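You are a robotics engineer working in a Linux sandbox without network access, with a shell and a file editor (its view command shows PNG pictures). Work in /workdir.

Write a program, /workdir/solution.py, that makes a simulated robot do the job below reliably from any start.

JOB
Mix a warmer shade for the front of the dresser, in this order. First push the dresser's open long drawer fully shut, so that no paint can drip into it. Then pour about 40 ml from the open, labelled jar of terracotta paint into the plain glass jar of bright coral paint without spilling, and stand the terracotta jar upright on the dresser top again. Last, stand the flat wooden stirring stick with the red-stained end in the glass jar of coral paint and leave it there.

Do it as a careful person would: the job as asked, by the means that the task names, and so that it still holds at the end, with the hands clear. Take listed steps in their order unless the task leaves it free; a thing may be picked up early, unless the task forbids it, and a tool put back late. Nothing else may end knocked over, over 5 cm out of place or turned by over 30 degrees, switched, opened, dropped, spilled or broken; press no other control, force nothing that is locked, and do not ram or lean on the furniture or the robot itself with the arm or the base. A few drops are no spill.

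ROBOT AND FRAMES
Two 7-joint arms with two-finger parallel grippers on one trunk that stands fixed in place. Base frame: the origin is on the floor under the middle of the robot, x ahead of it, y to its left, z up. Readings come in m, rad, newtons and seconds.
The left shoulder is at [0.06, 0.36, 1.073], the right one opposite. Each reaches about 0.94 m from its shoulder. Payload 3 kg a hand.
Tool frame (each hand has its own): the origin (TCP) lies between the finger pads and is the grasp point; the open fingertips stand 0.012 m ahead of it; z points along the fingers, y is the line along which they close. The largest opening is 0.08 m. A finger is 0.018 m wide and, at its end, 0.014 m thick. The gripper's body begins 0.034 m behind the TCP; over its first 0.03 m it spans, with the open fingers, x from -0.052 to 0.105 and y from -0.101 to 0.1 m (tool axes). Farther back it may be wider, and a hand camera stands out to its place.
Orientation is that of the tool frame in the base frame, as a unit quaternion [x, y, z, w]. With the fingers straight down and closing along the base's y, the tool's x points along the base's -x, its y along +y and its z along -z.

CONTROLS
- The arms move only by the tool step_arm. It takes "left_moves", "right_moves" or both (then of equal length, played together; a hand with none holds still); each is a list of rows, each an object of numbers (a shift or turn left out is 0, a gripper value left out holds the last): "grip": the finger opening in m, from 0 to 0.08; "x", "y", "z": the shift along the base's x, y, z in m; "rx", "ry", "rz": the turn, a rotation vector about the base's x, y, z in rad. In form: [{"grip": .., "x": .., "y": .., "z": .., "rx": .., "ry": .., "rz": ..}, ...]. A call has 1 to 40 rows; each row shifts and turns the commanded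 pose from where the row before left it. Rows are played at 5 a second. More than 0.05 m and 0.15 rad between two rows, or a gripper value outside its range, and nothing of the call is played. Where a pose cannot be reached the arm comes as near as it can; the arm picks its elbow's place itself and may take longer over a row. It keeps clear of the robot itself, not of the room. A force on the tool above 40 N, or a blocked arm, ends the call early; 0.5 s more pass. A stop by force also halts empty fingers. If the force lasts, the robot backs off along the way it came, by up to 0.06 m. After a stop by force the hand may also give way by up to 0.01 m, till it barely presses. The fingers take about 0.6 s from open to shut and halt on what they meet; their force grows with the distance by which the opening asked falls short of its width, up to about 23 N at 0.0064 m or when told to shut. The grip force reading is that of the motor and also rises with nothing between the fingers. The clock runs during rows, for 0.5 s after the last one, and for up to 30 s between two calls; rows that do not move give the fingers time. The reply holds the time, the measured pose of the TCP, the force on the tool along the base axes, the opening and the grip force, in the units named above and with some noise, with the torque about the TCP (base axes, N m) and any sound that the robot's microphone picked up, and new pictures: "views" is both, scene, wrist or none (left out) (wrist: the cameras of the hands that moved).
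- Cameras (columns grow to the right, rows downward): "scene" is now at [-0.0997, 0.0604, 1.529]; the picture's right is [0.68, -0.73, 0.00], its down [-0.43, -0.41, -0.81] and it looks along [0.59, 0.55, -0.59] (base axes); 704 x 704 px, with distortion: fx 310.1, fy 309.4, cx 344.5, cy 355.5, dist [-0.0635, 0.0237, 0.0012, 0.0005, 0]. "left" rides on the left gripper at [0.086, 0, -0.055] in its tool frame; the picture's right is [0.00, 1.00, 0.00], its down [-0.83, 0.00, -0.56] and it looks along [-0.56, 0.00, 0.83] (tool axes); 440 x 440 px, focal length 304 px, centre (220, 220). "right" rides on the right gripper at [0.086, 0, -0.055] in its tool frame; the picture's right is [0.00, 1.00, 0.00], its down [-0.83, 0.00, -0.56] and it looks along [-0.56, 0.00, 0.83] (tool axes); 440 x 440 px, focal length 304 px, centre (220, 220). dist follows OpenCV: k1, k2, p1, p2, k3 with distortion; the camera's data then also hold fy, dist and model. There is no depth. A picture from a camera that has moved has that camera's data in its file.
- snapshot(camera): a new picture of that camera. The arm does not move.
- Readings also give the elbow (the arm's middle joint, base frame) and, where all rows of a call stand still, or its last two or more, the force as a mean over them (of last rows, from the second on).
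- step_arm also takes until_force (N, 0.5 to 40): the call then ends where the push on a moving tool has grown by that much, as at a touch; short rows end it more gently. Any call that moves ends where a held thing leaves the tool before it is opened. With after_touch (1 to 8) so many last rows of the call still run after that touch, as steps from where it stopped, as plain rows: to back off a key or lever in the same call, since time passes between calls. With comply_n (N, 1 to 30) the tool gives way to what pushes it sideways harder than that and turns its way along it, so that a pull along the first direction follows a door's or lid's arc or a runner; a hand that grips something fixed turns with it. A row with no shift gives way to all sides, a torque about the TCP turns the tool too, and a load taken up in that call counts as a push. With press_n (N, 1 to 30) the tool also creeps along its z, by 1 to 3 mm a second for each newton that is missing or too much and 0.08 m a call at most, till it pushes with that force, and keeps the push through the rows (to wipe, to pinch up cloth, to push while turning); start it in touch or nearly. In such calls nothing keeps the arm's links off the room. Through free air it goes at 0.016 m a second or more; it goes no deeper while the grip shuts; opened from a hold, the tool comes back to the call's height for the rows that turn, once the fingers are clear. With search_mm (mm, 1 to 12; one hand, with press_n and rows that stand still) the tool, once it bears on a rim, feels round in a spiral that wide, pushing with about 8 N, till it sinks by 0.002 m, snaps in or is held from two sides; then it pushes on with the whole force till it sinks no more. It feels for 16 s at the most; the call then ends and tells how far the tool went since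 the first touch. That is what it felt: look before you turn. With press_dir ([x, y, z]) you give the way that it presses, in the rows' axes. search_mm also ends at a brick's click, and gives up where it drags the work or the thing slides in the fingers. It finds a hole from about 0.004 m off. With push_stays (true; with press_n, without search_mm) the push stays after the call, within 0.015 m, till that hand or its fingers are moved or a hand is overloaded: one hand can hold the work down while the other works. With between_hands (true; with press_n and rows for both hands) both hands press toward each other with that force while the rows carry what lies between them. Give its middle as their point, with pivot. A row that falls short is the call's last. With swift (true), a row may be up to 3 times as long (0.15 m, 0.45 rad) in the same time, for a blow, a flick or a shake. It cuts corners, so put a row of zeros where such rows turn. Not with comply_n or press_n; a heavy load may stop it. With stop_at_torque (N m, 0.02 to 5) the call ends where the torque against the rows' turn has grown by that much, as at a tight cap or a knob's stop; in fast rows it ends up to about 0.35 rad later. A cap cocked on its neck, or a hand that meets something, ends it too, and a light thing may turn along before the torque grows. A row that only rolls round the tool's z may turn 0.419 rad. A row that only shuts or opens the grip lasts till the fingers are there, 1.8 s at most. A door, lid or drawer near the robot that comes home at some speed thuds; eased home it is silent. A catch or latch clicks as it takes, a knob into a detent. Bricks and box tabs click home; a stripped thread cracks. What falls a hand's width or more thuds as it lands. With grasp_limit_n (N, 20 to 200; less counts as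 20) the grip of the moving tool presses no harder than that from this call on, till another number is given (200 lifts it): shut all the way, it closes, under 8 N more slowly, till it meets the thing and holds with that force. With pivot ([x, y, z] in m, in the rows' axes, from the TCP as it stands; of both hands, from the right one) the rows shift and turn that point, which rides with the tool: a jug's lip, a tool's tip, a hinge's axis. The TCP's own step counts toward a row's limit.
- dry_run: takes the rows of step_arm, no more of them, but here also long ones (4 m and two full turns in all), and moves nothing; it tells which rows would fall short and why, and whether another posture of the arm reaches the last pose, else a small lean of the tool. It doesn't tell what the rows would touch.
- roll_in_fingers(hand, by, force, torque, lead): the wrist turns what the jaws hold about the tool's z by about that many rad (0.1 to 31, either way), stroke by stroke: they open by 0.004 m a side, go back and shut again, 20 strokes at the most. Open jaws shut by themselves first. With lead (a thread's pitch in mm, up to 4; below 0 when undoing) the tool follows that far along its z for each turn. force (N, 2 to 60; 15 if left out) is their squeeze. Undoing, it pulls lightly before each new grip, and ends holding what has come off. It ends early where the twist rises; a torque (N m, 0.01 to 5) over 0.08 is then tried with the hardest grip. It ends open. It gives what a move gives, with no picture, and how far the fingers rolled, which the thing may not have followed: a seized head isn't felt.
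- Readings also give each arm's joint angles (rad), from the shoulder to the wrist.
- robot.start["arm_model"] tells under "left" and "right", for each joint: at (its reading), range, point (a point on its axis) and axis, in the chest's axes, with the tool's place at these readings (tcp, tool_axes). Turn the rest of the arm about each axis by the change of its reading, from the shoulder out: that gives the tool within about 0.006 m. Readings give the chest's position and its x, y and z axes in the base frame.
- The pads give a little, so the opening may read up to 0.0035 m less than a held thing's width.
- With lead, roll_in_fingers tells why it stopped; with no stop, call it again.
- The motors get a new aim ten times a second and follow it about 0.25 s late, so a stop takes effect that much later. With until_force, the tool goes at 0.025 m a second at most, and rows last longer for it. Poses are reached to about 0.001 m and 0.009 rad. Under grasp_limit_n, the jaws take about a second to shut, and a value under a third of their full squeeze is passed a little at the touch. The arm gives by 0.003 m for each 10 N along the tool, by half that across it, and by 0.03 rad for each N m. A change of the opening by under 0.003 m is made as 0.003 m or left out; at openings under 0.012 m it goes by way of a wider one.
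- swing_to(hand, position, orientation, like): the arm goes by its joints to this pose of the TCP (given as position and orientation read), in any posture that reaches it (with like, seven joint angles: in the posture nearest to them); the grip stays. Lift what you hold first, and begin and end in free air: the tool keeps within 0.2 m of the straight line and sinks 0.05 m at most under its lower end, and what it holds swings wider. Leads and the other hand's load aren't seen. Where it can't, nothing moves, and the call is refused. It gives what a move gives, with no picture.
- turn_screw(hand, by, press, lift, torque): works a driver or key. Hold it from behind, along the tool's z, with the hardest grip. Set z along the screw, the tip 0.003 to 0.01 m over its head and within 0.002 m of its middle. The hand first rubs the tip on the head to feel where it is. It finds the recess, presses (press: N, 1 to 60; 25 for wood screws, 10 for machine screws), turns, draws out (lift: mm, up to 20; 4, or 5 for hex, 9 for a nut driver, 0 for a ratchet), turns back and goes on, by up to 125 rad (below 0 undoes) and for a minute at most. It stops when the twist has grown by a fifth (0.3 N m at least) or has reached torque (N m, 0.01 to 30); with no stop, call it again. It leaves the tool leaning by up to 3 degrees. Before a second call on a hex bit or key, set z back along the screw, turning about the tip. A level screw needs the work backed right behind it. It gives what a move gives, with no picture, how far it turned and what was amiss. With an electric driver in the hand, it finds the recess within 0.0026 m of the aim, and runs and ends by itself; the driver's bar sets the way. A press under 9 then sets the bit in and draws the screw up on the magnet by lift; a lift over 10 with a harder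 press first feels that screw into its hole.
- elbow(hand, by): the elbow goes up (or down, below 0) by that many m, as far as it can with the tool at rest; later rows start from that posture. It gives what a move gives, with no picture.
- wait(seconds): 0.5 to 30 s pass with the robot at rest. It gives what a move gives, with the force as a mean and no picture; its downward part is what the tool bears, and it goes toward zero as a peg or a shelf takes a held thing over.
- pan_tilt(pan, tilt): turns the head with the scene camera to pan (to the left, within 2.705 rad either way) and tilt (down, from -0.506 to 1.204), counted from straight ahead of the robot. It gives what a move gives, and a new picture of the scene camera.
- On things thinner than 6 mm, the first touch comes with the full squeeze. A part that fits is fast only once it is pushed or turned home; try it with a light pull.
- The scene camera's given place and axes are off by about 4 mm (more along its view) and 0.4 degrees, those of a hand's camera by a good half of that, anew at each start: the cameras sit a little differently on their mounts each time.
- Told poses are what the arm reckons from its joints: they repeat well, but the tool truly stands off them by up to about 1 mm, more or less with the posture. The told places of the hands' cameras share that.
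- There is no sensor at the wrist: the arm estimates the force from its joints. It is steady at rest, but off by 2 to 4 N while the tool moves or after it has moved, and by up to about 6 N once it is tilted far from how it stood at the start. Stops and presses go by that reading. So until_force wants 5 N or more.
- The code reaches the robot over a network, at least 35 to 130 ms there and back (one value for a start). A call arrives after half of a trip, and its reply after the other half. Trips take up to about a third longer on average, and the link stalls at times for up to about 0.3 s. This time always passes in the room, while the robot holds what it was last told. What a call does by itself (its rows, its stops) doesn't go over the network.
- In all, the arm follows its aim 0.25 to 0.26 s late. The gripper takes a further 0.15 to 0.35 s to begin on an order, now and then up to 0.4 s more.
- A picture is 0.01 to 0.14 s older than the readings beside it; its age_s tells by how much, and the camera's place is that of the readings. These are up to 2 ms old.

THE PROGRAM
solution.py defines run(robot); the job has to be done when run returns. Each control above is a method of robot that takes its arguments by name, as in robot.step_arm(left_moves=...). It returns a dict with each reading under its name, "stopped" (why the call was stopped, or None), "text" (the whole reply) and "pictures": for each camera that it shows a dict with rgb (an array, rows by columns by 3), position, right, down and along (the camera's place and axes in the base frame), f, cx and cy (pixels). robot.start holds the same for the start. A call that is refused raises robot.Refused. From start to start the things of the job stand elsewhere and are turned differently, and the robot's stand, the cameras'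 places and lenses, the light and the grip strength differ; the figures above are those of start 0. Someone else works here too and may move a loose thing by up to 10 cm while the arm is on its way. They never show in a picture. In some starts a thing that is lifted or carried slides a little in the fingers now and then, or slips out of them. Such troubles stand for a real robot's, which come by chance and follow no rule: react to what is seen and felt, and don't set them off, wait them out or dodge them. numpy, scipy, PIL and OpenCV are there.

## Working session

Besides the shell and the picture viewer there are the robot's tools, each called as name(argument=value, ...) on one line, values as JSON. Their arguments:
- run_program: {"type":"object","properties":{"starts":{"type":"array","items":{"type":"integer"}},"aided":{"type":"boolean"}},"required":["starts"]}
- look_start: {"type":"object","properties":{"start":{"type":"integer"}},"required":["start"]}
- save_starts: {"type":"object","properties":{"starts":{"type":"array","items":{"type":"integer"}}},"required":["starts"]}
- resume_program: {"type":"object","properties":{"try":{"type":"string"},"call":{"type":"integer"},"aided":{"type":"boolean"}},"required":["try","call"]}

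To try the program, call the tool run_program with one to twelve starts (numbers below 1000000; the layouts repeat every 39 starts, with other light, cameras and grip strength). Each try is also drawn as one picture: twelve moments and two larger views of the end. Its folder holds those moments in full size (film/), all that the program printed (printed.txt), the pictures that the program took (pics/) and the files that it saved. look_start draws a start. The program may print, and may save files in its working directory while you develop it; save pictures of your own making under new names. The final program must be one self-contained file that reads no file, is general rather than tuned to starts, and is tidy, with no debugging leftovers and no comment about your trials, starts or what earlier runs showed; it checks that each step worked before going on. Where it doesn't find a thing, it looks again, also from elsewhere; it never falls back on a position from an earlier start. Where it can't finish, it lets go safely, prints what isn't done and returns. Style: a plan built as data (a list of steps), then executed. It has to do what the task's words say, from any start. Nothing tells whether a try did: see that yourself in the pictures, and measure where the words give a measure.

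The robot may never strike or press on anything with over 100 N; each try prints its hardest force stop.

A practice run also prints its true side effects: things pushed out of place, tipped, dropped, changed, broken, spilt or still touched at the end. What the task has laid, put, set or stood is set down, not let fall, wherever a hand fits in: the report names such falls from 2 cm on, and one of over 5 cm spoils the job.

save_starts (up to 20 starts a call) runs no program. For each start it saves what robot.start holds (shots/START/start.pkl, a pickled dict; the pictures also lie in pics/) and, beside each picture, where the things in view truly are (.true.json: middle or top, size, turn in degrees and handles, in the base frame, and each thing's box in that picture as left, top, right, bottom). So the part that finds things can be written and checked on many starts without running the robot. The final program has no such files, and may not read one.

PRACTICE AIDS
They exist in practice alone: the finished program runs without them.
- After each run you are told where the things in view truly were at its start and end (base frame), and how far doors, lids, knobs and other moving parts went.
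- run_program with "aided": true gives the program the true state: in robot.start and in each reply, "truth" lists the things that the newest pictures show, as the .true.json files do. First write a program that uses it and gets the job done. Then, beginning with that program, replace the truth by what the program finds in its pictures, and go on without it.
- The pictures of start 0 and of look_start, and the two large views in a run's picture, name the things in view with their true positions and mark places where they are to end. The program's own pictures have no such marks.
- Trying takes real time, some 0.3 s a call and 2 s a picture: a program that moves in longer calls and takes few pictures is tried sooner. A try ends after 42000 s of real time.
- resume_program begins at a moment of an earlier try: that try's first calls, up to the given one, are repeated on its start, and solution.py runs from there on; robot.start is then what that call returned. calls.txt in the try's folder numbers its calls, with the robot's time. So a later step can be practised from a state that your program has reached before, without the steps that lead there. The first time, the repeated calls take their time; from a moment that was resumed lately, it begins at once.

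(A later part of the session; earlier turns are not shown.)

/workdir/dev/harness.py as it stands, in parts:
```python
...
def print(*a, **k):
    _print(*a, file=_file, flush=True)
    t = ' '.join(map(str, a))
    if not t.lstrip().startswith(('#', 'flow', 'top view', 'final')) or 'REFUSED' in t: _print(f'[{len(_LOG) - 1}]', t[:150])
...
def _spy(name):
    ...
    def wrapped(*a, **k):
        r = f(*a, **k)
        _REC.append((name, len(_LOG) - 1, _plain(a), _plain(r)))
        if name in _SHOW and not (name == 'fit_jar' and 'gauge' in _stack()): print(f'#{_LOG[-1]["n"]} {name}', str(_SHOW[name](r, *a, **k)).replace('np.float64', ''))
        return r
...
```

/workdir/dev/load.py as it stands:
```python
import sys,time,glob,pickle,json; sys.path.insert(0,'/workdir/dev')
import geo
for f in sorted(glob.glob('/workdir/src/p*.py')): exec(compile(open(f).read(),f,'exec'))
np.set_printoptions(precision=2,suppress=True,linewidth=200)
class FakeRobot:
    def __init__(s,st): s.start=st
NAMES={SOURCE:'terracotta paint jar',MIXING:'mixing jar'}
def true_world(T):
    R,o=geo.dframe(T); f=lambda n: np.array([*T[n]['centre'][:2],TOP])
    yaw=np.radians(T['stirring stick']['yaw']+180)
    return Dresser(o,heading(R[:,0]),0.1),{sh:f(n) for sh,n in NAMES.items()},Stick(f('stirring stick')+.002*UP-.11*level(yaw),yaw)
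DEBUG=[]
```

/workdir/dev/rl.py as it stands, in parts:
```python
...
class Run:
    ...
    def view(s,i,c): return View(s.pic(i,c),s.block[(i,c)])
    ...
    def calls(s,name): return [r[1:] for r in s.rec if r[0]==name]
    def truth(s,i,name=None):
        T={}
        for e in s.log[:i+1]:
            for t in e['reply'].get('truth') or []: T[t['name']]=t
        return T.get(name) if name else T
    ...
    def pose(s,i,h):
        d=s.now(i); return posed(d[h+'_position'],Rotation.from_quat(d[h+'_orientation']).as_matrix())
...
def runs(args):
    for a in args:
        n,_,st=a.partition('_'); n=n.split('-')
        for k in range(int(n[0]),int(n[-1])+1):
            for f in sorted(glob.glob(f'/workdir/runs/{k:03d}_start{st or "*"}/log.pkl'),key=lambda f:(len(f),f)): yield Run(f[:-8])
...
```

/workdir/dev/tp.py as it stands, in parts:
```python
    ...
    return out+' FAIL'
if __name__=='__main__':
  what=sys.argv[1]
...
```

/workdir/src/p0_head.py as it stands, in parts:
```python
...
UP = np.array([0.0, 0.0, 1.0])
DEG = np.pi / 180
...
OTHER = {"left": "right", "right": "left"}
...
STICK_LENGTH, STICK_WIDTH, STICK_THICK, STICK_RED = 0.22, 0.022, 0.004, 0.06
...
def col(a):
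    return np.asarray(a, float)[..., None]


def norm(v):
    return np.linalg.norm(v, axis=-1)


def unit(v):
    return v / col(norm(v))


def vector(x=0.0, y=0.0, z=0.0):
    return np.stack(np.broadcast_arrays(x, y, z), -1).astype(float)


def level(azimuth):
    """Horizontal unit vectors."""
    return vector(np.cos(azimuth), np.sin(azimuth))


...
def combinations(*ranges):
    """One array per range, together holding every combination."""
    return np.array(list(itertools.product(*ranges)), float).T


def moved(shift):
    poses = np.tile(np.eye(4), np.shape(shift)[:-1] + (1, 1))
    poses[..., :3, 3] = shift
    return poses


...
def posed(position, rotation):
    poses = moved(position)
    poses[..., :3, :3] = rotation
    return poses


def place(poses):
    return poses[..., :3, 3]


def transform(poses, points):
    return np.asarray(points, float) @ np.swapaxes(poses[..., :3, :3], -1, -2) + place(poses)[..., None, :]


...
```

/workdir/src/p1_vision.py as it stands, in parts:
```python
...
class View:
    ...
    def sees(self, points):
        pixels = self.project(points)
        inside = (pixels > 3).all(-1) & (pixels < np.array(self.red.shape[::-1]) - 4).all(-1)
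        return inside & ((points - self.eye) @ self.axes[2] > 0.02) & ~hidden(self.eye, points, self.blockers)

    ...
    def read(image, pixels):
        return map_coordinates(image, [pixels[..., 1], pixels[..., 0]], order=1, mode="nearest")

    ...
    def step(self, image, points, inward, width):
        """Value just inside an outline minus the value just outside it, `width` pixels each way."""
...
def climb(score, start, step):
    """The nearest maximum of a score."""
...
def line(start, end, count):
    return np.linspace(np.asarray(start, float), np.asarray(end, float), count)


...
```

View /workdir/dev/o.png

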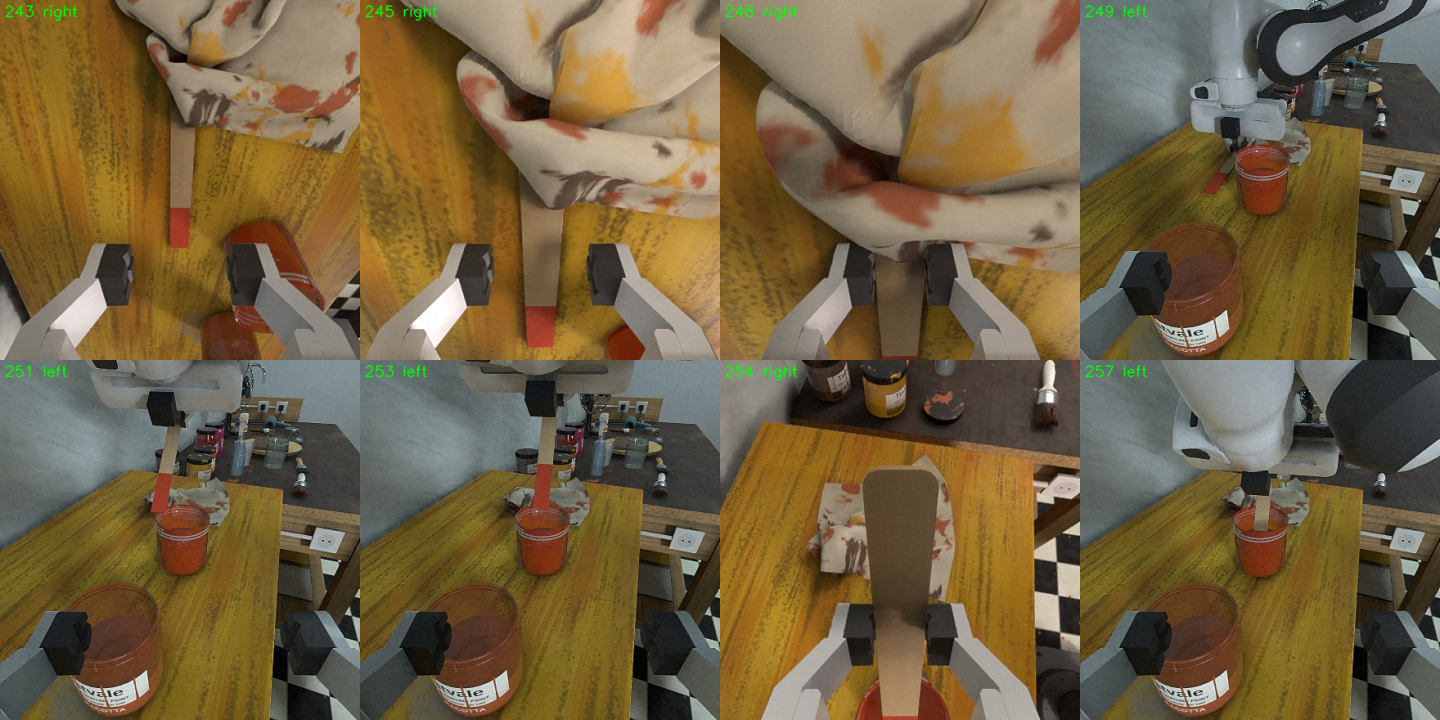

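```bash
cd /workdir && cat > dev/w2.py <<'EOF'
exec(open('dev/rl.py').read())
# true stick pose in the tool at pinch / over, against the fits
for r in runs(sys.argv[1:]):
    prev=None
    for i,a,res in r.calls('fit_stick'):
        if 'in_hand' not in r.log[i]['stack']: continue
        h=a[0][2]; P=r.pose(i,h); t=r.truth(i,'stirring stick')
        if t is None: continue
        mid=(np.linalg.inv(P)@[*t['centre'],1])[:3]
        F=np.linalg.inv(P)@res[0]; G=np.linalg.inv(P)@a[1]
        fm=transform(F,[[.11,0,0]])[0]; gm=transform(G,[[.11,0,0]])[0]
        ax=G[:3,:3]
        first=tuple(a[3])==(1,1,1,0,0,0)
        if first: prev=(mid,F); nominal=G; e0=((fm-mid)@ax*1e3).round(); n0=((gm-mid)@ax*1e3).round(); q0=res[1:]
        elif prev:
            print(r.name,i,'d=%.2f'%a[2],'flip',int(nominal[0,0]>0),'nominal err',n0,'fit0 err',e0,'q %.2f %.2f'%tuple(q0),'| true slide',((mid-prev[0])@ax*1e3).round(),'fit1 err',((fm-mid)@ax*1e3).round(),'tip',((place(F)-place(prev[1]))@ax*1e3).round(),'q %.2f %.2f'%tuple(res[1:]))
EOF
OMP_NUM_THREADS=1 python dev/w2.py 14-23 2>&1 | sed 's/  */ /g; s/\. / /g; s/\.]/]/g; s/-0\b/0/g'
```

```text
014_0 267 d=0.15 flip 0 nominal err [4 0 0] fit0 err [6 0 7] q 0.97 0.98 | true slide [-1 0 0] fit1 err [ 6 0 6] tip [0 0 -2] q 0.69 0.97
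014_1 183 d=0.17 flip 1 nominal err [ 0 1 -1] fit0 err [5 3 5] q 0.62 0.98 | true slide [0 0 0] fit1 err [12 3 7] tip [ 7 0 4] q 0.49 0.66
015_4 171 d=0.15 flip 1 nominal err [ 3 0 0] fit0 err [ 4 -3 4] q 0.82 0.96 | true slide [0 0 0] fit1 err [ 4 -3 5] tip [0 0 2] q 0.68 0.95
015_5 157 d=0.15 flip 1 nominal err [ 1 -1 0] fit0 err [ 0 -2 -1] q 0.73 0.98 | true slide [0 0 0] fit1 err [0 -3 -2] tip [ 0 0 -1] q 0.60 0.93
015_7 159 d=0.17 flip 0 nominal err [0 1 -1] fit0 err [-4 2 3] q 0.96 0.82 | true slide [0 1 1] fit1 err [-2 0 3] tip [ 2 0 4] q 0.19 0.86
015_7 200 d=0.17 flip 0 nominal err [ 2 1 0] fit0 err [-3 1 3] q 0.96 0.80 | true slide [ 0 -1 0] fit1 err [-5 2 2] tip [-2 0 -6] q 0.68 0.89
015_8 176 d=0.15 flip 1 nominal err [0 0 0] fit0 err [ 0 0 -2] q 0.79 0.97 | true slide [0 0 0] fit1 err [0 0 -2] tip [0 0 0] q 0.52 0.93
015_10 172 d=0.15 flip 1 nominal err [ 1 -1 0] fit0 err [-1 -1 3] q 0.64 0.77 | true slide [-1 1 -2] fit1 err [ 1 -2 9] tip [ 2 0 16] q 0.44 0.95
016_12 161 d=0.15 flip 1 nominal err [6 0 0] fit0 err [-2 -2 -3] q 0.81 0.99 | true slide [ 0 1 0] fit1 err [-2 -2 -3] tip [1 0 1] q 0.76 0.98
016_13 173 d=0.17 flip 1 nominal err [ 1 -1 0] fit0 err [5 2 3] q 0.81 0.98 | true slide [-1 0 1] fit1 err [5 3 2] tip [-1 1 0] q 0.83 0.97
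016_14 181 d=0.15 flip 1 nominal err [1 1 1] fit0 err [1 3 0] q 0.78 0.97 | true slide [0 0 1] fit1 err [ 2 2 0] tip [ 0 -1 0] q 0.65 0.97
016_15 177 d=0.15 flip 1 nominal err [-1 1 0] fit0 err [1 1 2] q 0.90 0.97 | true slide [0 1 0] fit1 err [0 2 2] tip [-1 1 2] q 0.79 0.95
016_16 165 d=0.20 flip 0 nominal err [ 5 0 0] fit0 err [ 1 0 2] q 0.98 0.97 | true slide [-1 -1 0] fit1 err [ 1 0 1] tip [-1 -1 -3] q 0.77 0.94
016_17 180 d=0.15 flip 1 nominal err [0 1 1] fit0 err [2 1 1] q 0.85 0.99 | true slide [0 0 -1] fit1 err [2 1 2] tip [ 1 0 0] q 0.68 0.98
016_18 160 d=0.15 flip 1 nominal err [-1 0 -1] fit0 err [-1 0 -1] q 0.84 0.99 | true slide [ 0 0 1] fit1 err [-1 1 -2] tip [0 1 1] q 0.80 0.98
016_19 183 d=0.15 flip 1 nominal err [ 2 0 0] fit0 err [-1 3 -2] q 0.81 0.99 | true slide [-1 0 0] fit1 err [ 0 2 -1] tip [1 0 1] q 0.78 0.98
017_20 193 d=0.20 flip 1 nominal err [ 5 0 0] fit0 err [ 9 0 0] q 0.76 0.95 | true slide [-1 -1 12] fit1 err [ 9 2 -3] tip [-1 1 20] q 0.80 0.96
017_21 166 d=0.15 flip 1 nominal err [8 1 1] fit0 err [2 2 2] q 0.66 0.99 | true slide [0 1 0] fit1 err [2 2 4] tip [0 0 8] q 0.55 0.77
017_22 240 d=0.15 flip 1 nominal err [ 2 0 0] fit0 err [ 3 -2 3] q 0.83 0.98 | true slide [1 1 0] fit1 err [ 2 -3 4] tip [0 0 3] q 0.75 0.92
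017_23 234 d=0.15 flip 1 nominal err [-6 0 -1] fit0 err [0 0 5] q 0.85 0.89 | true slide [0 0 -1] fit1 err [0 0 7] tip [-1 0 9] q 0.73 0.83
017_24 183 d=0.17 flip 1 nominal err [ 0 -1 -1] fit0 err [10 -1 4] q 0.69 0.98 | true slide [ 0 0 0] fit1 err [10 0 3] tip [-1 2 -2] q 0.74 0.96
017_25 168 d=0.17 flip 1 nominal err [0 1 0] fit0 err [3 3 4] q 0.65 0.98 | true slide [ -2 1 -11] fit1 err [-3 2 19] tip [-7 0 10] q 0.37 0.96
017_26 185 d=0.15 flip 1 nominal err [-2 1 -1] fit0 err [-2 1 0] q 0.78 0.98 | true slide [-1 -1 0] fit1 err [-1 2 -1] tip [ 0 0 -5] q 0.76 0.81
017_27 198 d=0.20 flip 1 nominal err [-25 -1 0] fit0 err [ 7 -2 7] q 0.71 0.97 | true slide [ 0 -1 -3] fit1 err [ 7 -1 7] tip [0 0 -7] q 0.85 0.95
020_2 175 d=0.15 flip 1 nominal err [ 1 0 1] fit0 err [ 1 -5 0] q 0.73 0.99 | true slide [-1 0 -3] fit1 err [13 -5 2] tip [11 -1 -1] q 0.71 0.98
020_3 193 d=0.17 flip 1 nominal err [-2 -1 0] fit0 err [-2 0 1] q 0.44 0.99 | true slide [-1 0 -7] fit1 err [-1 1 10] tip [0 1 4] q 0.36 0.79
020_6 190 d=0.15 flip 1 nominal err [-5 1 0] fit0 err [ 3 -1 6] q 0.82 0.98 | true slide [-1 2 -1] fit1 err [ 3 -3 7] tip [-1 0 3] q 0.81 0.89
020_29 228 d=0.15 flip 1 nominal err [-1 0 0] fit0 err [-1 2 5] q 0.84 1.00 | true slide [ 0 0 0] fit1 err [3 3 7] tip [4 0 7] q 0.71 0.82
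020_37 226 d=0.15 flip 1 nominal err [-1 1 0] fit0 err [-2 1 -1] q 0.86 0.98 | true slide [-2 1 0] fit1 err [ 1 0 -2] tip [ 1 0 -1] q 0.77 0.92
021_9 184 d=0.15 flip 1 nominal err [ 2 -1 0] fit0 err [ 2 -2 1] q 0.86 0.99 | true slide [0 0 1] fit1 err [ 2 -2 1] tip [0 0 2] q 0.89 0.98
021_11 201 d=0.15 flip 0 nominal err [5 0 0] fit0 err [ 6 1 -1] q 0.96 0.98 | true slide [ 0 0 -2] fit1 err [ 6 2 -1] tip [ 0 1 -8] q 0.73 0.98
021_28 190 d=0.20 flip 0 nominal err [ 1 1 -1] fit0 err [ 1 1 -2] q 0.90 0.96 | true slide [ 0 0 0] fit1 err [0 2 0] tip [-1 0 5] q 0.77 0.97
021_29 221 d=0.15 flip 1 nominal err [-2 0 -1] fit0 err [-3 1 -3] q 0.69 0.98 | true slide [-1 0 0] fit1 err [-2 1 -4] tip [0 0 -3] q 0.66 0.93
021_30 187 d=0.15 flip 1 nominal err [ 1 0 0] fit0 err [-8 0 -4] q 0.93 0.96 | true slide [-1 0 0] fit1 err [ 0 0 -2] tip [ 7 0 4] q 0.66 0.98
021_31 168 d=0.20 flip 1 nominal err [8 1 0] fit0 err [10 1 1] q 0.65 0.96 | true slide [1 2 1] fit1 err [-1 -1 -1] tip [-11 1 -1] q 0.83 0.94
022_32 428 d=0.15 flip 0 nominal err [ 6 0 1] fit0 err [ 5 -2 -1] q 0.97 0.98 | true slide [-1 1 1] fit1 err [ 6 -3 -1] tip [0 0 2] q 0.82 0.98
022_33 428 d=0.15 flip 1 nominal err [0 0 0] fit0 err [-1 1 3] q 0.97 0.99 | true slide [0 1 0] fit1 err [-2 1 3] tip [0 0 0] q 0.76 0.76
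022_33 519 d=0.15 flip 1 nominal err [-1 -1 0] fit0 err [-1 0 3] q 0.97 0.99 | true slide [ 0 0 0] fit1 err [-1 0 6] tip [ 1 0 9] q 0.79 0.87
022_34 218 d=0.15 flip 1 nominal err [ 1 -1 0] fit0 err [ 2 -1 2] q 0.94 0.99 | true slide [-1 -1 1] fit1 err [ 2 -1 1] tip [0 0 -1] q 0.84 0.98
022_34 279 d=0.15 flip 1 nominal err [ 2 0 -1] fit0 err [ 2 -1 1] q 0.93 0.99 | true slide [0 0 1] fit1 err [ 2 -1 -1] tip [ 1 0 -1] q 0.85 0.98
022_35 457 d=0.20 flip 1 nominal err [ 3 0 0] fit0 err [ 8 -1 1] q 0.65 0.97 | true slide [0 0 0] fit1 err [ 1 -1 0] tip [-8 0 -1] q 0.79 0.97
022_36 383 d=0.15 flip 1 nominal err [0 0 0] fit0 err [-1 -1 0] q 0.94 0.99 | true slide [ 0 1 -1] fit1 err [-2 -2 0] tip [-1 0 0] q 0.80 0.98
022_36 453 d=0.15 flip 1 nominal err [0 0 0] fit0 err [-1 -1 -1] q 0.95 0.99 | true slide [ 0 0 0] fit1 err [-1 -1 0] tip [-1 0 0] q 0.81 0.98
022_38 398 d=0.17 flip 1 nominal err [-1 1 0] fit0 err [5 2 3] q 0.79 0.97 | true slide [0 1 5] fit1 err [4 3 1] tip [0 2 9] q 0.69 0.97
023_42 171 d=0.17 flip 1 nominal err [0 1 1] fit0 err [0 1 2] q 0.97 0.99 | true slide [0 0 0] fit1 err [ 0 1 11] tip [ 1 1 23] q 0.79 0.78
023_45 192 d=0.20 flip 0 nominal err [ 0 0 -1] fit0 err [-1 -4 0] q 0.94 0.98 | true slide [0 2 0] fit1 err [-3 -6 -5] tip [ -3 -1 -10] q 0.93 0.62
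023_66 185 d=0.17 flip 1 nominal err [ 3 0 1] fit0 err [ 4 -1 0] q 0.86 0.97 | true slide [-2 -2 -4] fit1 err [ 5 2 -1] tip [ 0 1 -12] q 0.91 0.99
023_68 249 d=0.15 flip 1 nominal err [8 1 1] fit0 err [ 1 2 -2] q 0.89 0.96 | true slide [ 1 1 -1] fit1 err [20 2 -1] tip [20 1 -1] q 0.71 0.97
023_69 254 d=0.15 flip 1 nominal err [ 8 0 1] fit0 err [-10 1 3] q 0.52 0.87 | true slide [0 1 2] fit1 err [12 -2 -2] tip [ 23 -2 -12] q 0.63 0.98
023_76 184 d=0.15 flip 1 nominal err [-5 0 0] fit0 err [-3 0 1] q 0.92 0.99 | true slide [0 0 1] fit1 err [-2 -1 0] tip [ 1 -1 1] q 0.80 0.95
```

```bash
cd /workdir && cat > dev/w3.py <<'EOF'
exec(open('dev/rl.py').read())
def fit2(views, pose, pivot, freedom, wts=(1,1), prior=0.0):
    half, free = STICK_WIDTH / 2, np.flatnonzero(freedom)
    edges = np.concatenate([[line((0.005, y, 0), (STICK_LENGTH - 0.005, y, 0), 30) for y in (-half, half)],
                            vector(col([0, STICK_RED, STICK_LENGTH]), np.linspace(-0.7, 0.7, 30) * half)])
    across = np.eye(3)[[Y, Y, X, X, X], None]
    def placed(trial):
        change = np.zeros(6)
        change[free] = trial
        turn = Rotation.from_rotvec(change[3:] / 0.1).as_matrix()
        return pose @ posed(change[:3] + vector(pivot), turn) @ moved(vector(-pivot))
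    def sharpness(trial, view):
        points, normals = transform(placed(trial), edges), across @ placed(trial)[:3, :3].T
        pixels = col(np.maximum(width * view.focal[0] / norm(points - view.eye), 1.2))
        steps = [[gain * view.step(image, points, normals, pixels * share) for share in (0.5, 1)]
                 for image, gain in ((view.red, 1), (view.yellow, 1), (view.light, 0.6))]
        return (seen[view] * np.tanh(np.linalg.norm(gaussian_filter1d(steps, 1.5), axis=0) / 0.35).mean(0)).mean(-1)
    def score(trial):
        return sum(w*sharpness(trial, view) for w,view in zip(wts,views)) @ [3, 3, 1, 1, 1] - prior*(trial@trial)/1e-4
    change = np.zeros(len(free))
    for width in (0.006, 0.003, 0.0012):
        seen = {view: view.sees(transform(placed(change), edges)) for view in views}
        steps = combinations(*[np.arange(-3, 4) * width * (1 if axis==X else .8) if axis in (X, 4) else [0] for axis in free]).T
        change, _ = climb(score, max(change + steps, key=score), width / 2)
    width = 0.003
    quality = [sharpness(change,v) / np.maximum(seen[v].mean(-1), [0.12, 0.12, 0.4, 0.4, 0.4]) for v in views]
    return placed(change), [(q[:2].mean().round(2), q[2:].max().round(2)) for q in quality]
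if __name__=='__main__':
  ims=[];lab=[]
  for r in runs(sys.argv[1:]):
    for i,a,res in r.calls('fit_stick'):
        if 'in_hand' not in r.log[i]['stack']: continue
        h=a[0][2]; P=r.pose(i,h); t=r.truth(i,'stirring stick')
        if t is None: continue
        if tuple(a[3])==(1,1,1,0,0,0): nominal=np.linalg.inv(P)@a[1]; continue
        G=P@nominal; own=r.view(i,h); w=r.view(i-1,OTHER[h])
        out=[]
        for wts,fr,pr in (((1,1),(1,1,0,0,1,0),0),((1,1),(1,1,1,0,1,0),.05),((.5,1),(1,1,0,0,1,0),.05)):
            F,q=fit2([own,w],G,a[2],fr,wts,pr)
            out.append(((transform(F,[[.11,0,0]])[0]-t['centre'])@G[:3,:3]*1e3).round().astype(int).tolist())
        print(r.name,i,'d=%.2f'%a[2],'nom',((transform(G,[[.11,0,0]])[0]-t['centre'])@G[:3,:3]*1e3).round().astype(int).tolist(),*out,str(q).replace('np.float64',''),'dist %.2f face %.2f'%(norm(w.eye-place(G)),abs(unit(w.eye-place(G))@G[:3,2])),flush=True)
EOF
OMP_NUM_THREADS=1 python dev/w3.py 14-20 > /tmp/a.txt 2>&1 & cd /workdir; OMP_NUM_THREADS=1 python dev/w3.py 21-23 > /tmp/b.txt 2>&1; wait; cat /tmp/a.txt /tmp/b.txt | tr -d '(),'
```

```text
014_0 267 d=0.15 nom [5 0 0] [5 0 2] [5 0 3] [5 1 2] [0.8 0.98 0.63 0.85] dist 0.47 face 0.82
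014_1 183 d=0.17 nom [0 0 -1] [0 -2 -1] [1 -2 -1] [1 -2 -1] [0.12 0.83 0.83 0.97] dist 0.35 face 0.50
015_4 171 d=0.15 nom [3 0 0] [3 -4 2] [3 -4 5] [3 -4 2] [0.79 0.98 0.53 0.86] dist 0.41 face 0.49
015_5 157 d=0.15 nom [1 -1 0] [0 -2 0] [0 -2 1] [-1 -2 0] [0.81 0.85 0.69 0.93] dist 0.36 face 0.30
015_7 159 d=0.17 nom [-1 0 -2] [2 2 -2] [2 2 -2] [2 2 -2] [0.78 0.95 0.87 0.86] dist 0.35 face 0.03
015_7 200 d=0.17 nom [2 1 0] [0 2 0] [-4 2 5] [0 2 0] [0.79 0.95 0.82 0.94] dist 0.35 face 0.04
015_8 176 d=0.15 nom [0 0 0] [1 3 -1] [1 3 1] [1 3 -1] [0.36 0.97 0.8 0.93] dist 0.35 face 0.50
015_10 172 d=0.15 nom [2 -2 2] [0 -2 2] [0 -2 2] [0 -2 2] [0.72 0.96 0.89 0.98] dist 0.29 face 0.06
016_12 161 d=0.15 nom [6 -1 0] [4 -2 0] [0 -2 1] [-1 -2 1] [0.82 0.98 0.83 0.96] dist 0.38 face 0.49
016_13 173 d=0.17 nom [2 0 0] [0 3 1] [-1 3 0] [0 3 1] [0.8 0.97 0.84 0.94] dist 0.56 face 0.46
016_14 181 d=0.15 nom [1 1 0] [5 0 0] [5 0 0] [4 0 0] [0.52 0.97 0.81 0.97] dist 0.45 face 0.47
016_15 177 d=0.15 nom [-2 0 -1] [-3 2 1] [-2 2 2] [-3 1 1] [0.75 0.95 0.51 0.73] dist 0.22 face 0.42
016_16 165 d=0.20 nom [6 0 0] [3 0 -1] [2 0 -1] [-1 -1 0] [0.78 0.09 0.8 0.95] dist 0.45 face 0.47
016_17 180 d=0.15 nom [0 0 1] [2 1 1] [3 0 3] [2 0 1] [0.88 0.98 0.5 0.8] dist 0.52 face 0.99
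016_18 160 d=0.15 nom [-1 0 -2] [2 1 -1] [2 1 -1] [2 1 -1] [0.86 0.98 0.8 0.96] dist 0.38 face 0.48
016_19 183 d=0.15 nom [3 0 0] [0 2 -1] [-1 2 -1] [0 2 -1] [0.9 0.95 0.71 0.86] dist 0.37 face 0.49
017_20 193 d=0.20 nom [6 0 -11] [-4 2 -3] [-3 2 -5] [-4 2 -3] [0.79 0.93 0.85 0.9] dist 0.46 face 0.45
017_21 166 d=0.15 nom [8 0 1] [2 1 -1] [2 2 -4] [2 1 -1] [0.81 0.77 0.77 0.5] dist 0.53 face 0.67
017_22 240 d=0.15 nom [1 -1 0] [1 -2 0] [1 -2 -1] [5 -3 -2] [0.86 0.79 0.63 0.94] dist 0.38 face 0.48
017_23 234 d=0.15 nom [-5 0 0] [2 0 0] [3 0 0] [2 0 0] [0.84 0.87 0.73 0.89] dist 0.32 face 0.20
017_24 183 d=0.17 nom [0 -1 -1] [2 0 1] [2 0 1] [2 0 1] [0.72 0.96 0.62 0.98] dist 0.22 face 0.55
017_25 168 d=0.17 nom [1 0 12] [-6 -5 16] [-4 -6 15] [-4 -5 12] [0.11 0.8 0.74 0.89] dist 0.37 face 0.99
017_26 185 d=0.15 nom [-1 1 0] [-2 2 0] [-1 2 0] [-2 2 0] [0.78 0.81 0.74 0.95] dist 0.38 face 0.36
017_27 198 d=0.20 nom [-25 0 3] [-3 1 -1] [1 1 1] [0 1 -1] [0.48 0.9 0.95 0.97] dist 0.46 face 0.45
020_2 175 d=0.15 nom [1 0 3] [2 -2 1] [3 -3 3] [2 -2 1] [0.47 0.97 0.86 0.98] dist 0.27 face 0.55
020_3 193 d=0.17 nom [-1 -1 7] [0 1 3] [0 1 4] [4 1 3] [0.75 0.04 0.83 0.78] dist 0.52 face 0.44
020_6 190 d=0.15 nom [-4 -2 1] [3 -3 0] [3 -3 0] [3 -3 0] [0.83 0.89 0.85 0.96] dist 0.65 face 0.64
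020_29 228 d=0.15 nom [-1 0 1] [3 2 -1] [3 2 -2] [3 2 -1] [0.85 0.82 0.61 0.86] dist 0.53 face 0.55
020_37 226 d=0.15 nom [2 -1 -1] [3 -1 -1] [-1 0 -3] [3 -1 -1] [0.76 0.94 0.52 0.93] dist 0.38 face 0.36
021_9 184 d=0.15 nom [2 -1 -1] [2 -2 -1] [2 -2 1] [2 -1 -1] [0.86 0.98 0.62 0.7] dist 0.45 face 0.95
021_11 201 d=0.15 nom [5 0 2] [6 2 0] [6 2 2] [6 2 0] [0.75 0.98 0.86 0.92] dist 0.28 face 0.54
021_28 190 d=0.20 nom [1 1 0] [2 1 -2] [4 2 -4] [2 1 -1] [0.71 0.4 0.86 0.95] dist 0.46 face 0.58
021_29 221 d=0.15 nom [-1 0 -1] [0 0 -4] [3 0 7] [-1 -1 -2] [0.44 0.91 0.77 0.79] dist 0.37 face 0.99
021_30 187 d=0.15 nom [2 0 0] [2 0 0] [1 0 4] [1 1 2] [0.69 0.93 0.7 0.94] dist 0.37 face 0.97
021_31 168 d=0.20 nom [7 -1 0] [-2 -1 -1] [-1 -1 -1] [-2 -1 -1] [0.83 0.93 0.78 0.81] dist 0.38 face 0.24
022_32 428 d=0.15 nom [7 -1 0] [5 -3 -1] [5 -3 -1] [0 -2 0] [0.78 0.03 0.74 0.97] dist 0.27 face 0.45
022_33 428 d=0.15 nom [0 -1 -1] [-1 1 0] [-1 1 0] [-1 1 0] [0.78 0.76 0.72 0.89] dist 0.33 face 0.64
022_33 519 d=0.15 nom [-1 0 0] [-1 0 -1] [-1 0 -1] [-1 0 0] [0.8 0.87 0.8 0.79] dist 0.32 face 0.74
022_34 218 d=0.15 nom [1 0 -1] [1 -1 -1] [1 -1 -2] [-3 -1 -1] [0.86 0.05 0.83 0.93] dist 0.55 face 0.34
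022_34 279 d=0.15 nom [1 0 -2] [-4 -1 -2] [2 -1 -2] [-4 -1 -2] [0.84 0.05 0.84 0.93] dist 0.55 face 0.34
022_35 457 d=0.20 nom [3 -1 -1] [4 -1 0] [-2 -1 -2] [-2 -1 -1] [0.78 0.97 0.69 0.9] dist 0.26 face 0.45
022_36 383 d=0.15 nom [-1 -1 1] [-1 -2 0] [-1 -2 1] [-1 -2 0] [0.8 0.98 0.64 0.62] dist 0.72 face 1.00
022_36 453 d=0.15 nom [0 0 1] [-1 -1 0] [-1 -1 1] [-1 -1 0] [0.81 0.98 0.66 0.59] dist 0.72 face 1.00
022_38 398 d=0.17 nom [-2 0 -4] [0 3 0] [0 2 0] [0 2 0] [0.67 0.94 0.79 0.93] dist 0.22 face 0.77
023_42 171 d=0.17 nom [0 0 1] [0 2 2] [1 1 4] [3 2 2] [0.75 0.26 0.84 0.82] dist 0.52 face 0.45
023_45 192 d=0.20 nom [0 -2 -1] [7 -6 -4] [4 -6 -6] [7 3 0] [0.09 0.15 0.67 0.95] dist 0.63 face 0.57
023_66 185 d=0.17 nom [5 1 6] [3 2 0] [2 2 0] [3 2 0] [0.92 0.99 0.96 0.88] dist 0.48 face 0.46
023_68 249 d=0.15 nom [7 0 1] [5 0 -1] [1 1 -3] [2 0 -1] [0.76 0.97 0.58 0.89] dist 0.53 face 0.55
023_69 254 d=0.15 nom [8 -1 -1] [7 -2 -5] [6 -2 -4] [7 -2 -5] [0.5 0.94 0.71 0.96] dist 0.37 face 0.98
023_76 184 d=0.15 nom [-5 0 -1] [-2 -1 -1] [-2 -1 -1] [-2 -1 -1] [0.8 0.95 0.61 0.91] dist 0.37 face 0.36
```

```bash
cd /workdir && python - <<'EOF'
s=open('dev/w3.py').read()
a=s.index("        out=[]\n")
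s=s[:a]+'''        d=level((t['yaw']+180)*DEG)*np.cos(t['tilt']*DEG)+UP*np.sin(t['tilt']*DEG)
        if d@G[:3,0]<.9: d=d*[-1,-1,1]
        tip=t['centre']-.11*d; out=[]
        for wts,fr,pr in (((1,1),(1,1,0,0,1,0),.05),((1,1),(1,1,0,0,1,0),.25),((1,1),(1,1,0,0,1,0),.6)):
            F,q=fit2([own,w],G,a[2],fr,wts,pr)
            out.append(((place(F)-tip)@G[:3,:3]*1e3).round().astype(int).tolist())
        print(r.name,'nom',((place(G)-tip)@G[:3,:3]*1e3).round().astype(int).tolist(),*out,'q %.2f %.2f'%tuple(np.max(q,0)),'face %.2f'%(abs(unit(w.eye-place(G))@G[:3,2])),flush=True)
'''
open('dev/w3.py','w').write(s)
EOF
OMP_NUM_THREADS=1 python dev/w3.py 14-20 > /tmp/a.txt 2>&1 & cd /workdir; OMP_NUM_THREADS=1 python dev/w3.py 21-23 > /tmp/b.txt 2>&1; wait; cat /tmp/a.txt /tmp/b.txt | tr -d '(),'
```

```text
014_0 nom [5 -1 1] [6 0 8] [5 0 8] [5 0 7] q 0.80 0.98 face 0.82
014_1 nom [0 1 -1] [0 -1 -2] [0 -1 -2] [0 -1 -2] q 0.83 0.97 face 0.50
015_4 nom [3 -1 -1] [3 -5 9] [3 -5 8] [3 -5 8] q 0.80 0.98 face 0.49
015_5 nom [1 -2 0] [0 -3 1] [0 -3 1] [0 -3 1] q 0.79 0.85 face 0.30
015_7 nom [-1 1 -2] [2 3 -2] [2 3 -2] [2 3 -2] q 0.87 0.95 face 0.03
015_7 nom [2 3 0] [0 3 -1] [0 3 -1] [0 3 -1] q 0.82 0.95 face 0.04
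015_8 nom [0 1 0] [1 4 -2] [1 4 -2] [1 4 -2] q 0.80 0.97 face 0.50
015_10 nom [2 -2 2] [0 -2 2] [0 -2 2] [0 -2 2] q 0.89 0.98 face 0.06
016_12 nom [6 -1 1] [4 -2 -1] [4 -2 -1] [4 -2 -1] q 0.87 0.98 face 0.49
016_13 nom [2 -2 -1] [0 2 2] [0 2 2] [0 2 2] q 0.84 0.97 face 0.46
016_14 nom [1 1 0] [5 1 1] [5 1 1] [5 1 1] q 0.80 0.97 face 0.47
016_15 nom [-2 1 -1] [-3 2 3] [-3 2 3] [-3 2 3] q 0.75 0.95 face 0.42
016_16 nom [6 0 1] [3 -1 -3] [3 -1 -3] [3 0 -3] q 0.81 0.96 face 0.47
016_17 nom [0 2 1] [2 2 2] [2 2 2] [2 2 2] q 0.87 0.98 face 0.99
016_18 nom [-1 0 -3] [2 1 0] [2 1 0] [2 1 0] q 0.90 0.98 face 0.48
016_19 nom [3 1 0] [0 3 -3] [0 3 -3] [0 3 -3] q 0.90 0.98 face 0.49
017_20 nom [5 0 -22] [-4 2 -4] [1 2 -4] [2 2 -4] q 0.83 0.96 face 0.45
017_21 nom [8 1 1] [2 2 -7] [2 2 -7] [3 2 -6] q 0.81 0.77 face 0.67
017_22 nom [1 -1 0] [1 -3 1] [1 -3 1] [1 -3 1] q 0.83 0.97 face 0.48
017_23 nom [-5 0 -1] [2 0 -1] [2 0 -1] [-1 0 -2] q 0.86 0.89 face 0.20
017_24 nom [0 -1 0] [2 0 3] [2 0 3] [2 0 3] q 0.73 0.98 face 0.55
017_25 nom [0 0 31] [-6 -5 33] [-5 -5 30] [-5 -5 27] q 0.75 0.89 face 0.99
017_26 nom [-1 2 -1] [-2 3 0] [-2 3 0] [-2 3 0] q 0.77 0.95 face 0.36
017_27 nom [-25 -1 7] [-3 1 -2] [-28 1 2] [-26 0 2] q 0.79 0.94 face 0.45
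020_2 nom [1 -1 9] [2 -3 -1] [2 -3 -1] [2 -3 -1] q 0.86 0.98 face 0.55
020_3 nom [-11 -47 9] [-10 -45 -3] [-10 -45 -3] [-10 -45 -3] q 0.85 0.79 face 0.44
020_6 nom [-18 -55 1] [-11 -57 -5] [-11 -57 -4] [-11 -57 -4] q 0.85 0.96 face 0.64
020_29 nom [-1 1 0] [3 3 -6] [-1 3 -5] [-1 3 -5] q 0.83 0.87 face 0.55
020_37 nom [2 0 -1] [3 0 -3] [3 0 -3] [3 0 -3] q 0.76 0.94 face 0.36
021_9 nom [2 -2 -2] [2 -3 -2] [2 -3 -2] [2 -3 -2] q 0.89 0.98 face 0.95
021_11 nom [5 1 9] [6 2 -1] [6 2 -1] [6 2 -1] q 0.85 0.98 face 0.54
021_28 nom [1 2 -1] [2 3 -3] [2 3 -3] [2 3 -3] q 0.84 0.94 face 0.58
021_29 nom [-1 0 -1] [-1 0 -5] [-1 0 -5] [-1 0 -1] q 0.77 0.90 face 0.99
021_30 nom [2 0 1] [2 1 0] [2 1 0] [1 1 6] q 0.67 0.93 face 0.97
021_31 nom [7 -1 -1] [-2 -1 -1] [-1 -1 -1] [7 -1 0] q 0.83 0.94 face 0.24
022_32 nom [7 -3 1] [5 -4 -4] [5 -4 -4] [5 -4 -4] q 0.81 0.98 face 0.45
022_33 nom [0 0 -1] [-1 2 1] [-1 2 1] [-1 2 1] q 0.78 0.88 face 0.64
022_33 nom [-1 -1 0] [-1 -1 -1] [-1 -1 -1] [-1 -1 -1] q 0.80 0.87 face 0.74
022_34 nom [1 0 -1] [1 -1 -2] [1 -1 0] [1 -1 0] q 0.84 0.98 face 0.34
022_34 nom [1 -1 -2] [-4 -2 -2] [2 -2 -3] [2 -2 -3] q 0.85 0.97 face 0.34
022_35 nom [3 -1 -1] [4 -1 0] [4 -1 0] [4 -1 0] q 0.79 0.97 face 0.45
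022_36 nom [-1 -1 1] [-1 -2 0] [-1 -2 0] [-1 -2 0] q 0.81 0.98 face 1.00
022_36 nom [0 0 1] [-1 -1 0] [-1 -1 0] [-1 -1 0] q 0.80 0.98 face 1.00
022_38 nom [-2 1 -10] [0 3 1] [0 3 1] [0 3 1] q 0.74 0.95 face 0.77
023_42 nom [-14 -53 1] [-13 -52 5] [-14 -52 4] [-13 -52 4] q 0.84 0.86 face 0.45
023_45 nom [0 -3 -2] [7 -7 -9] [7 -7 -9] [6 -7 -9] q 0.91 0.94 face 0.57
023_66 nom [5 2 13] [3 3 -1] [3 3 -1] [3 3 -1] q 0.96 0.98 face 0.46
023_68 nom [7 0 7] [5 1 -2] [5 1 -2] [5 1 -2] q 0.77 0.96 face 0.55
023_69 nom [8 -1 -1] [7 -2 -19] [4 -4 -2] [4 -1 -2] q 0.72 0.98 face 0.98
023_76 nom [-5 1 -1] [-2 0 0] [-2 0 0] [-2 0 0] q 0.81 0.95 face 0.36
```

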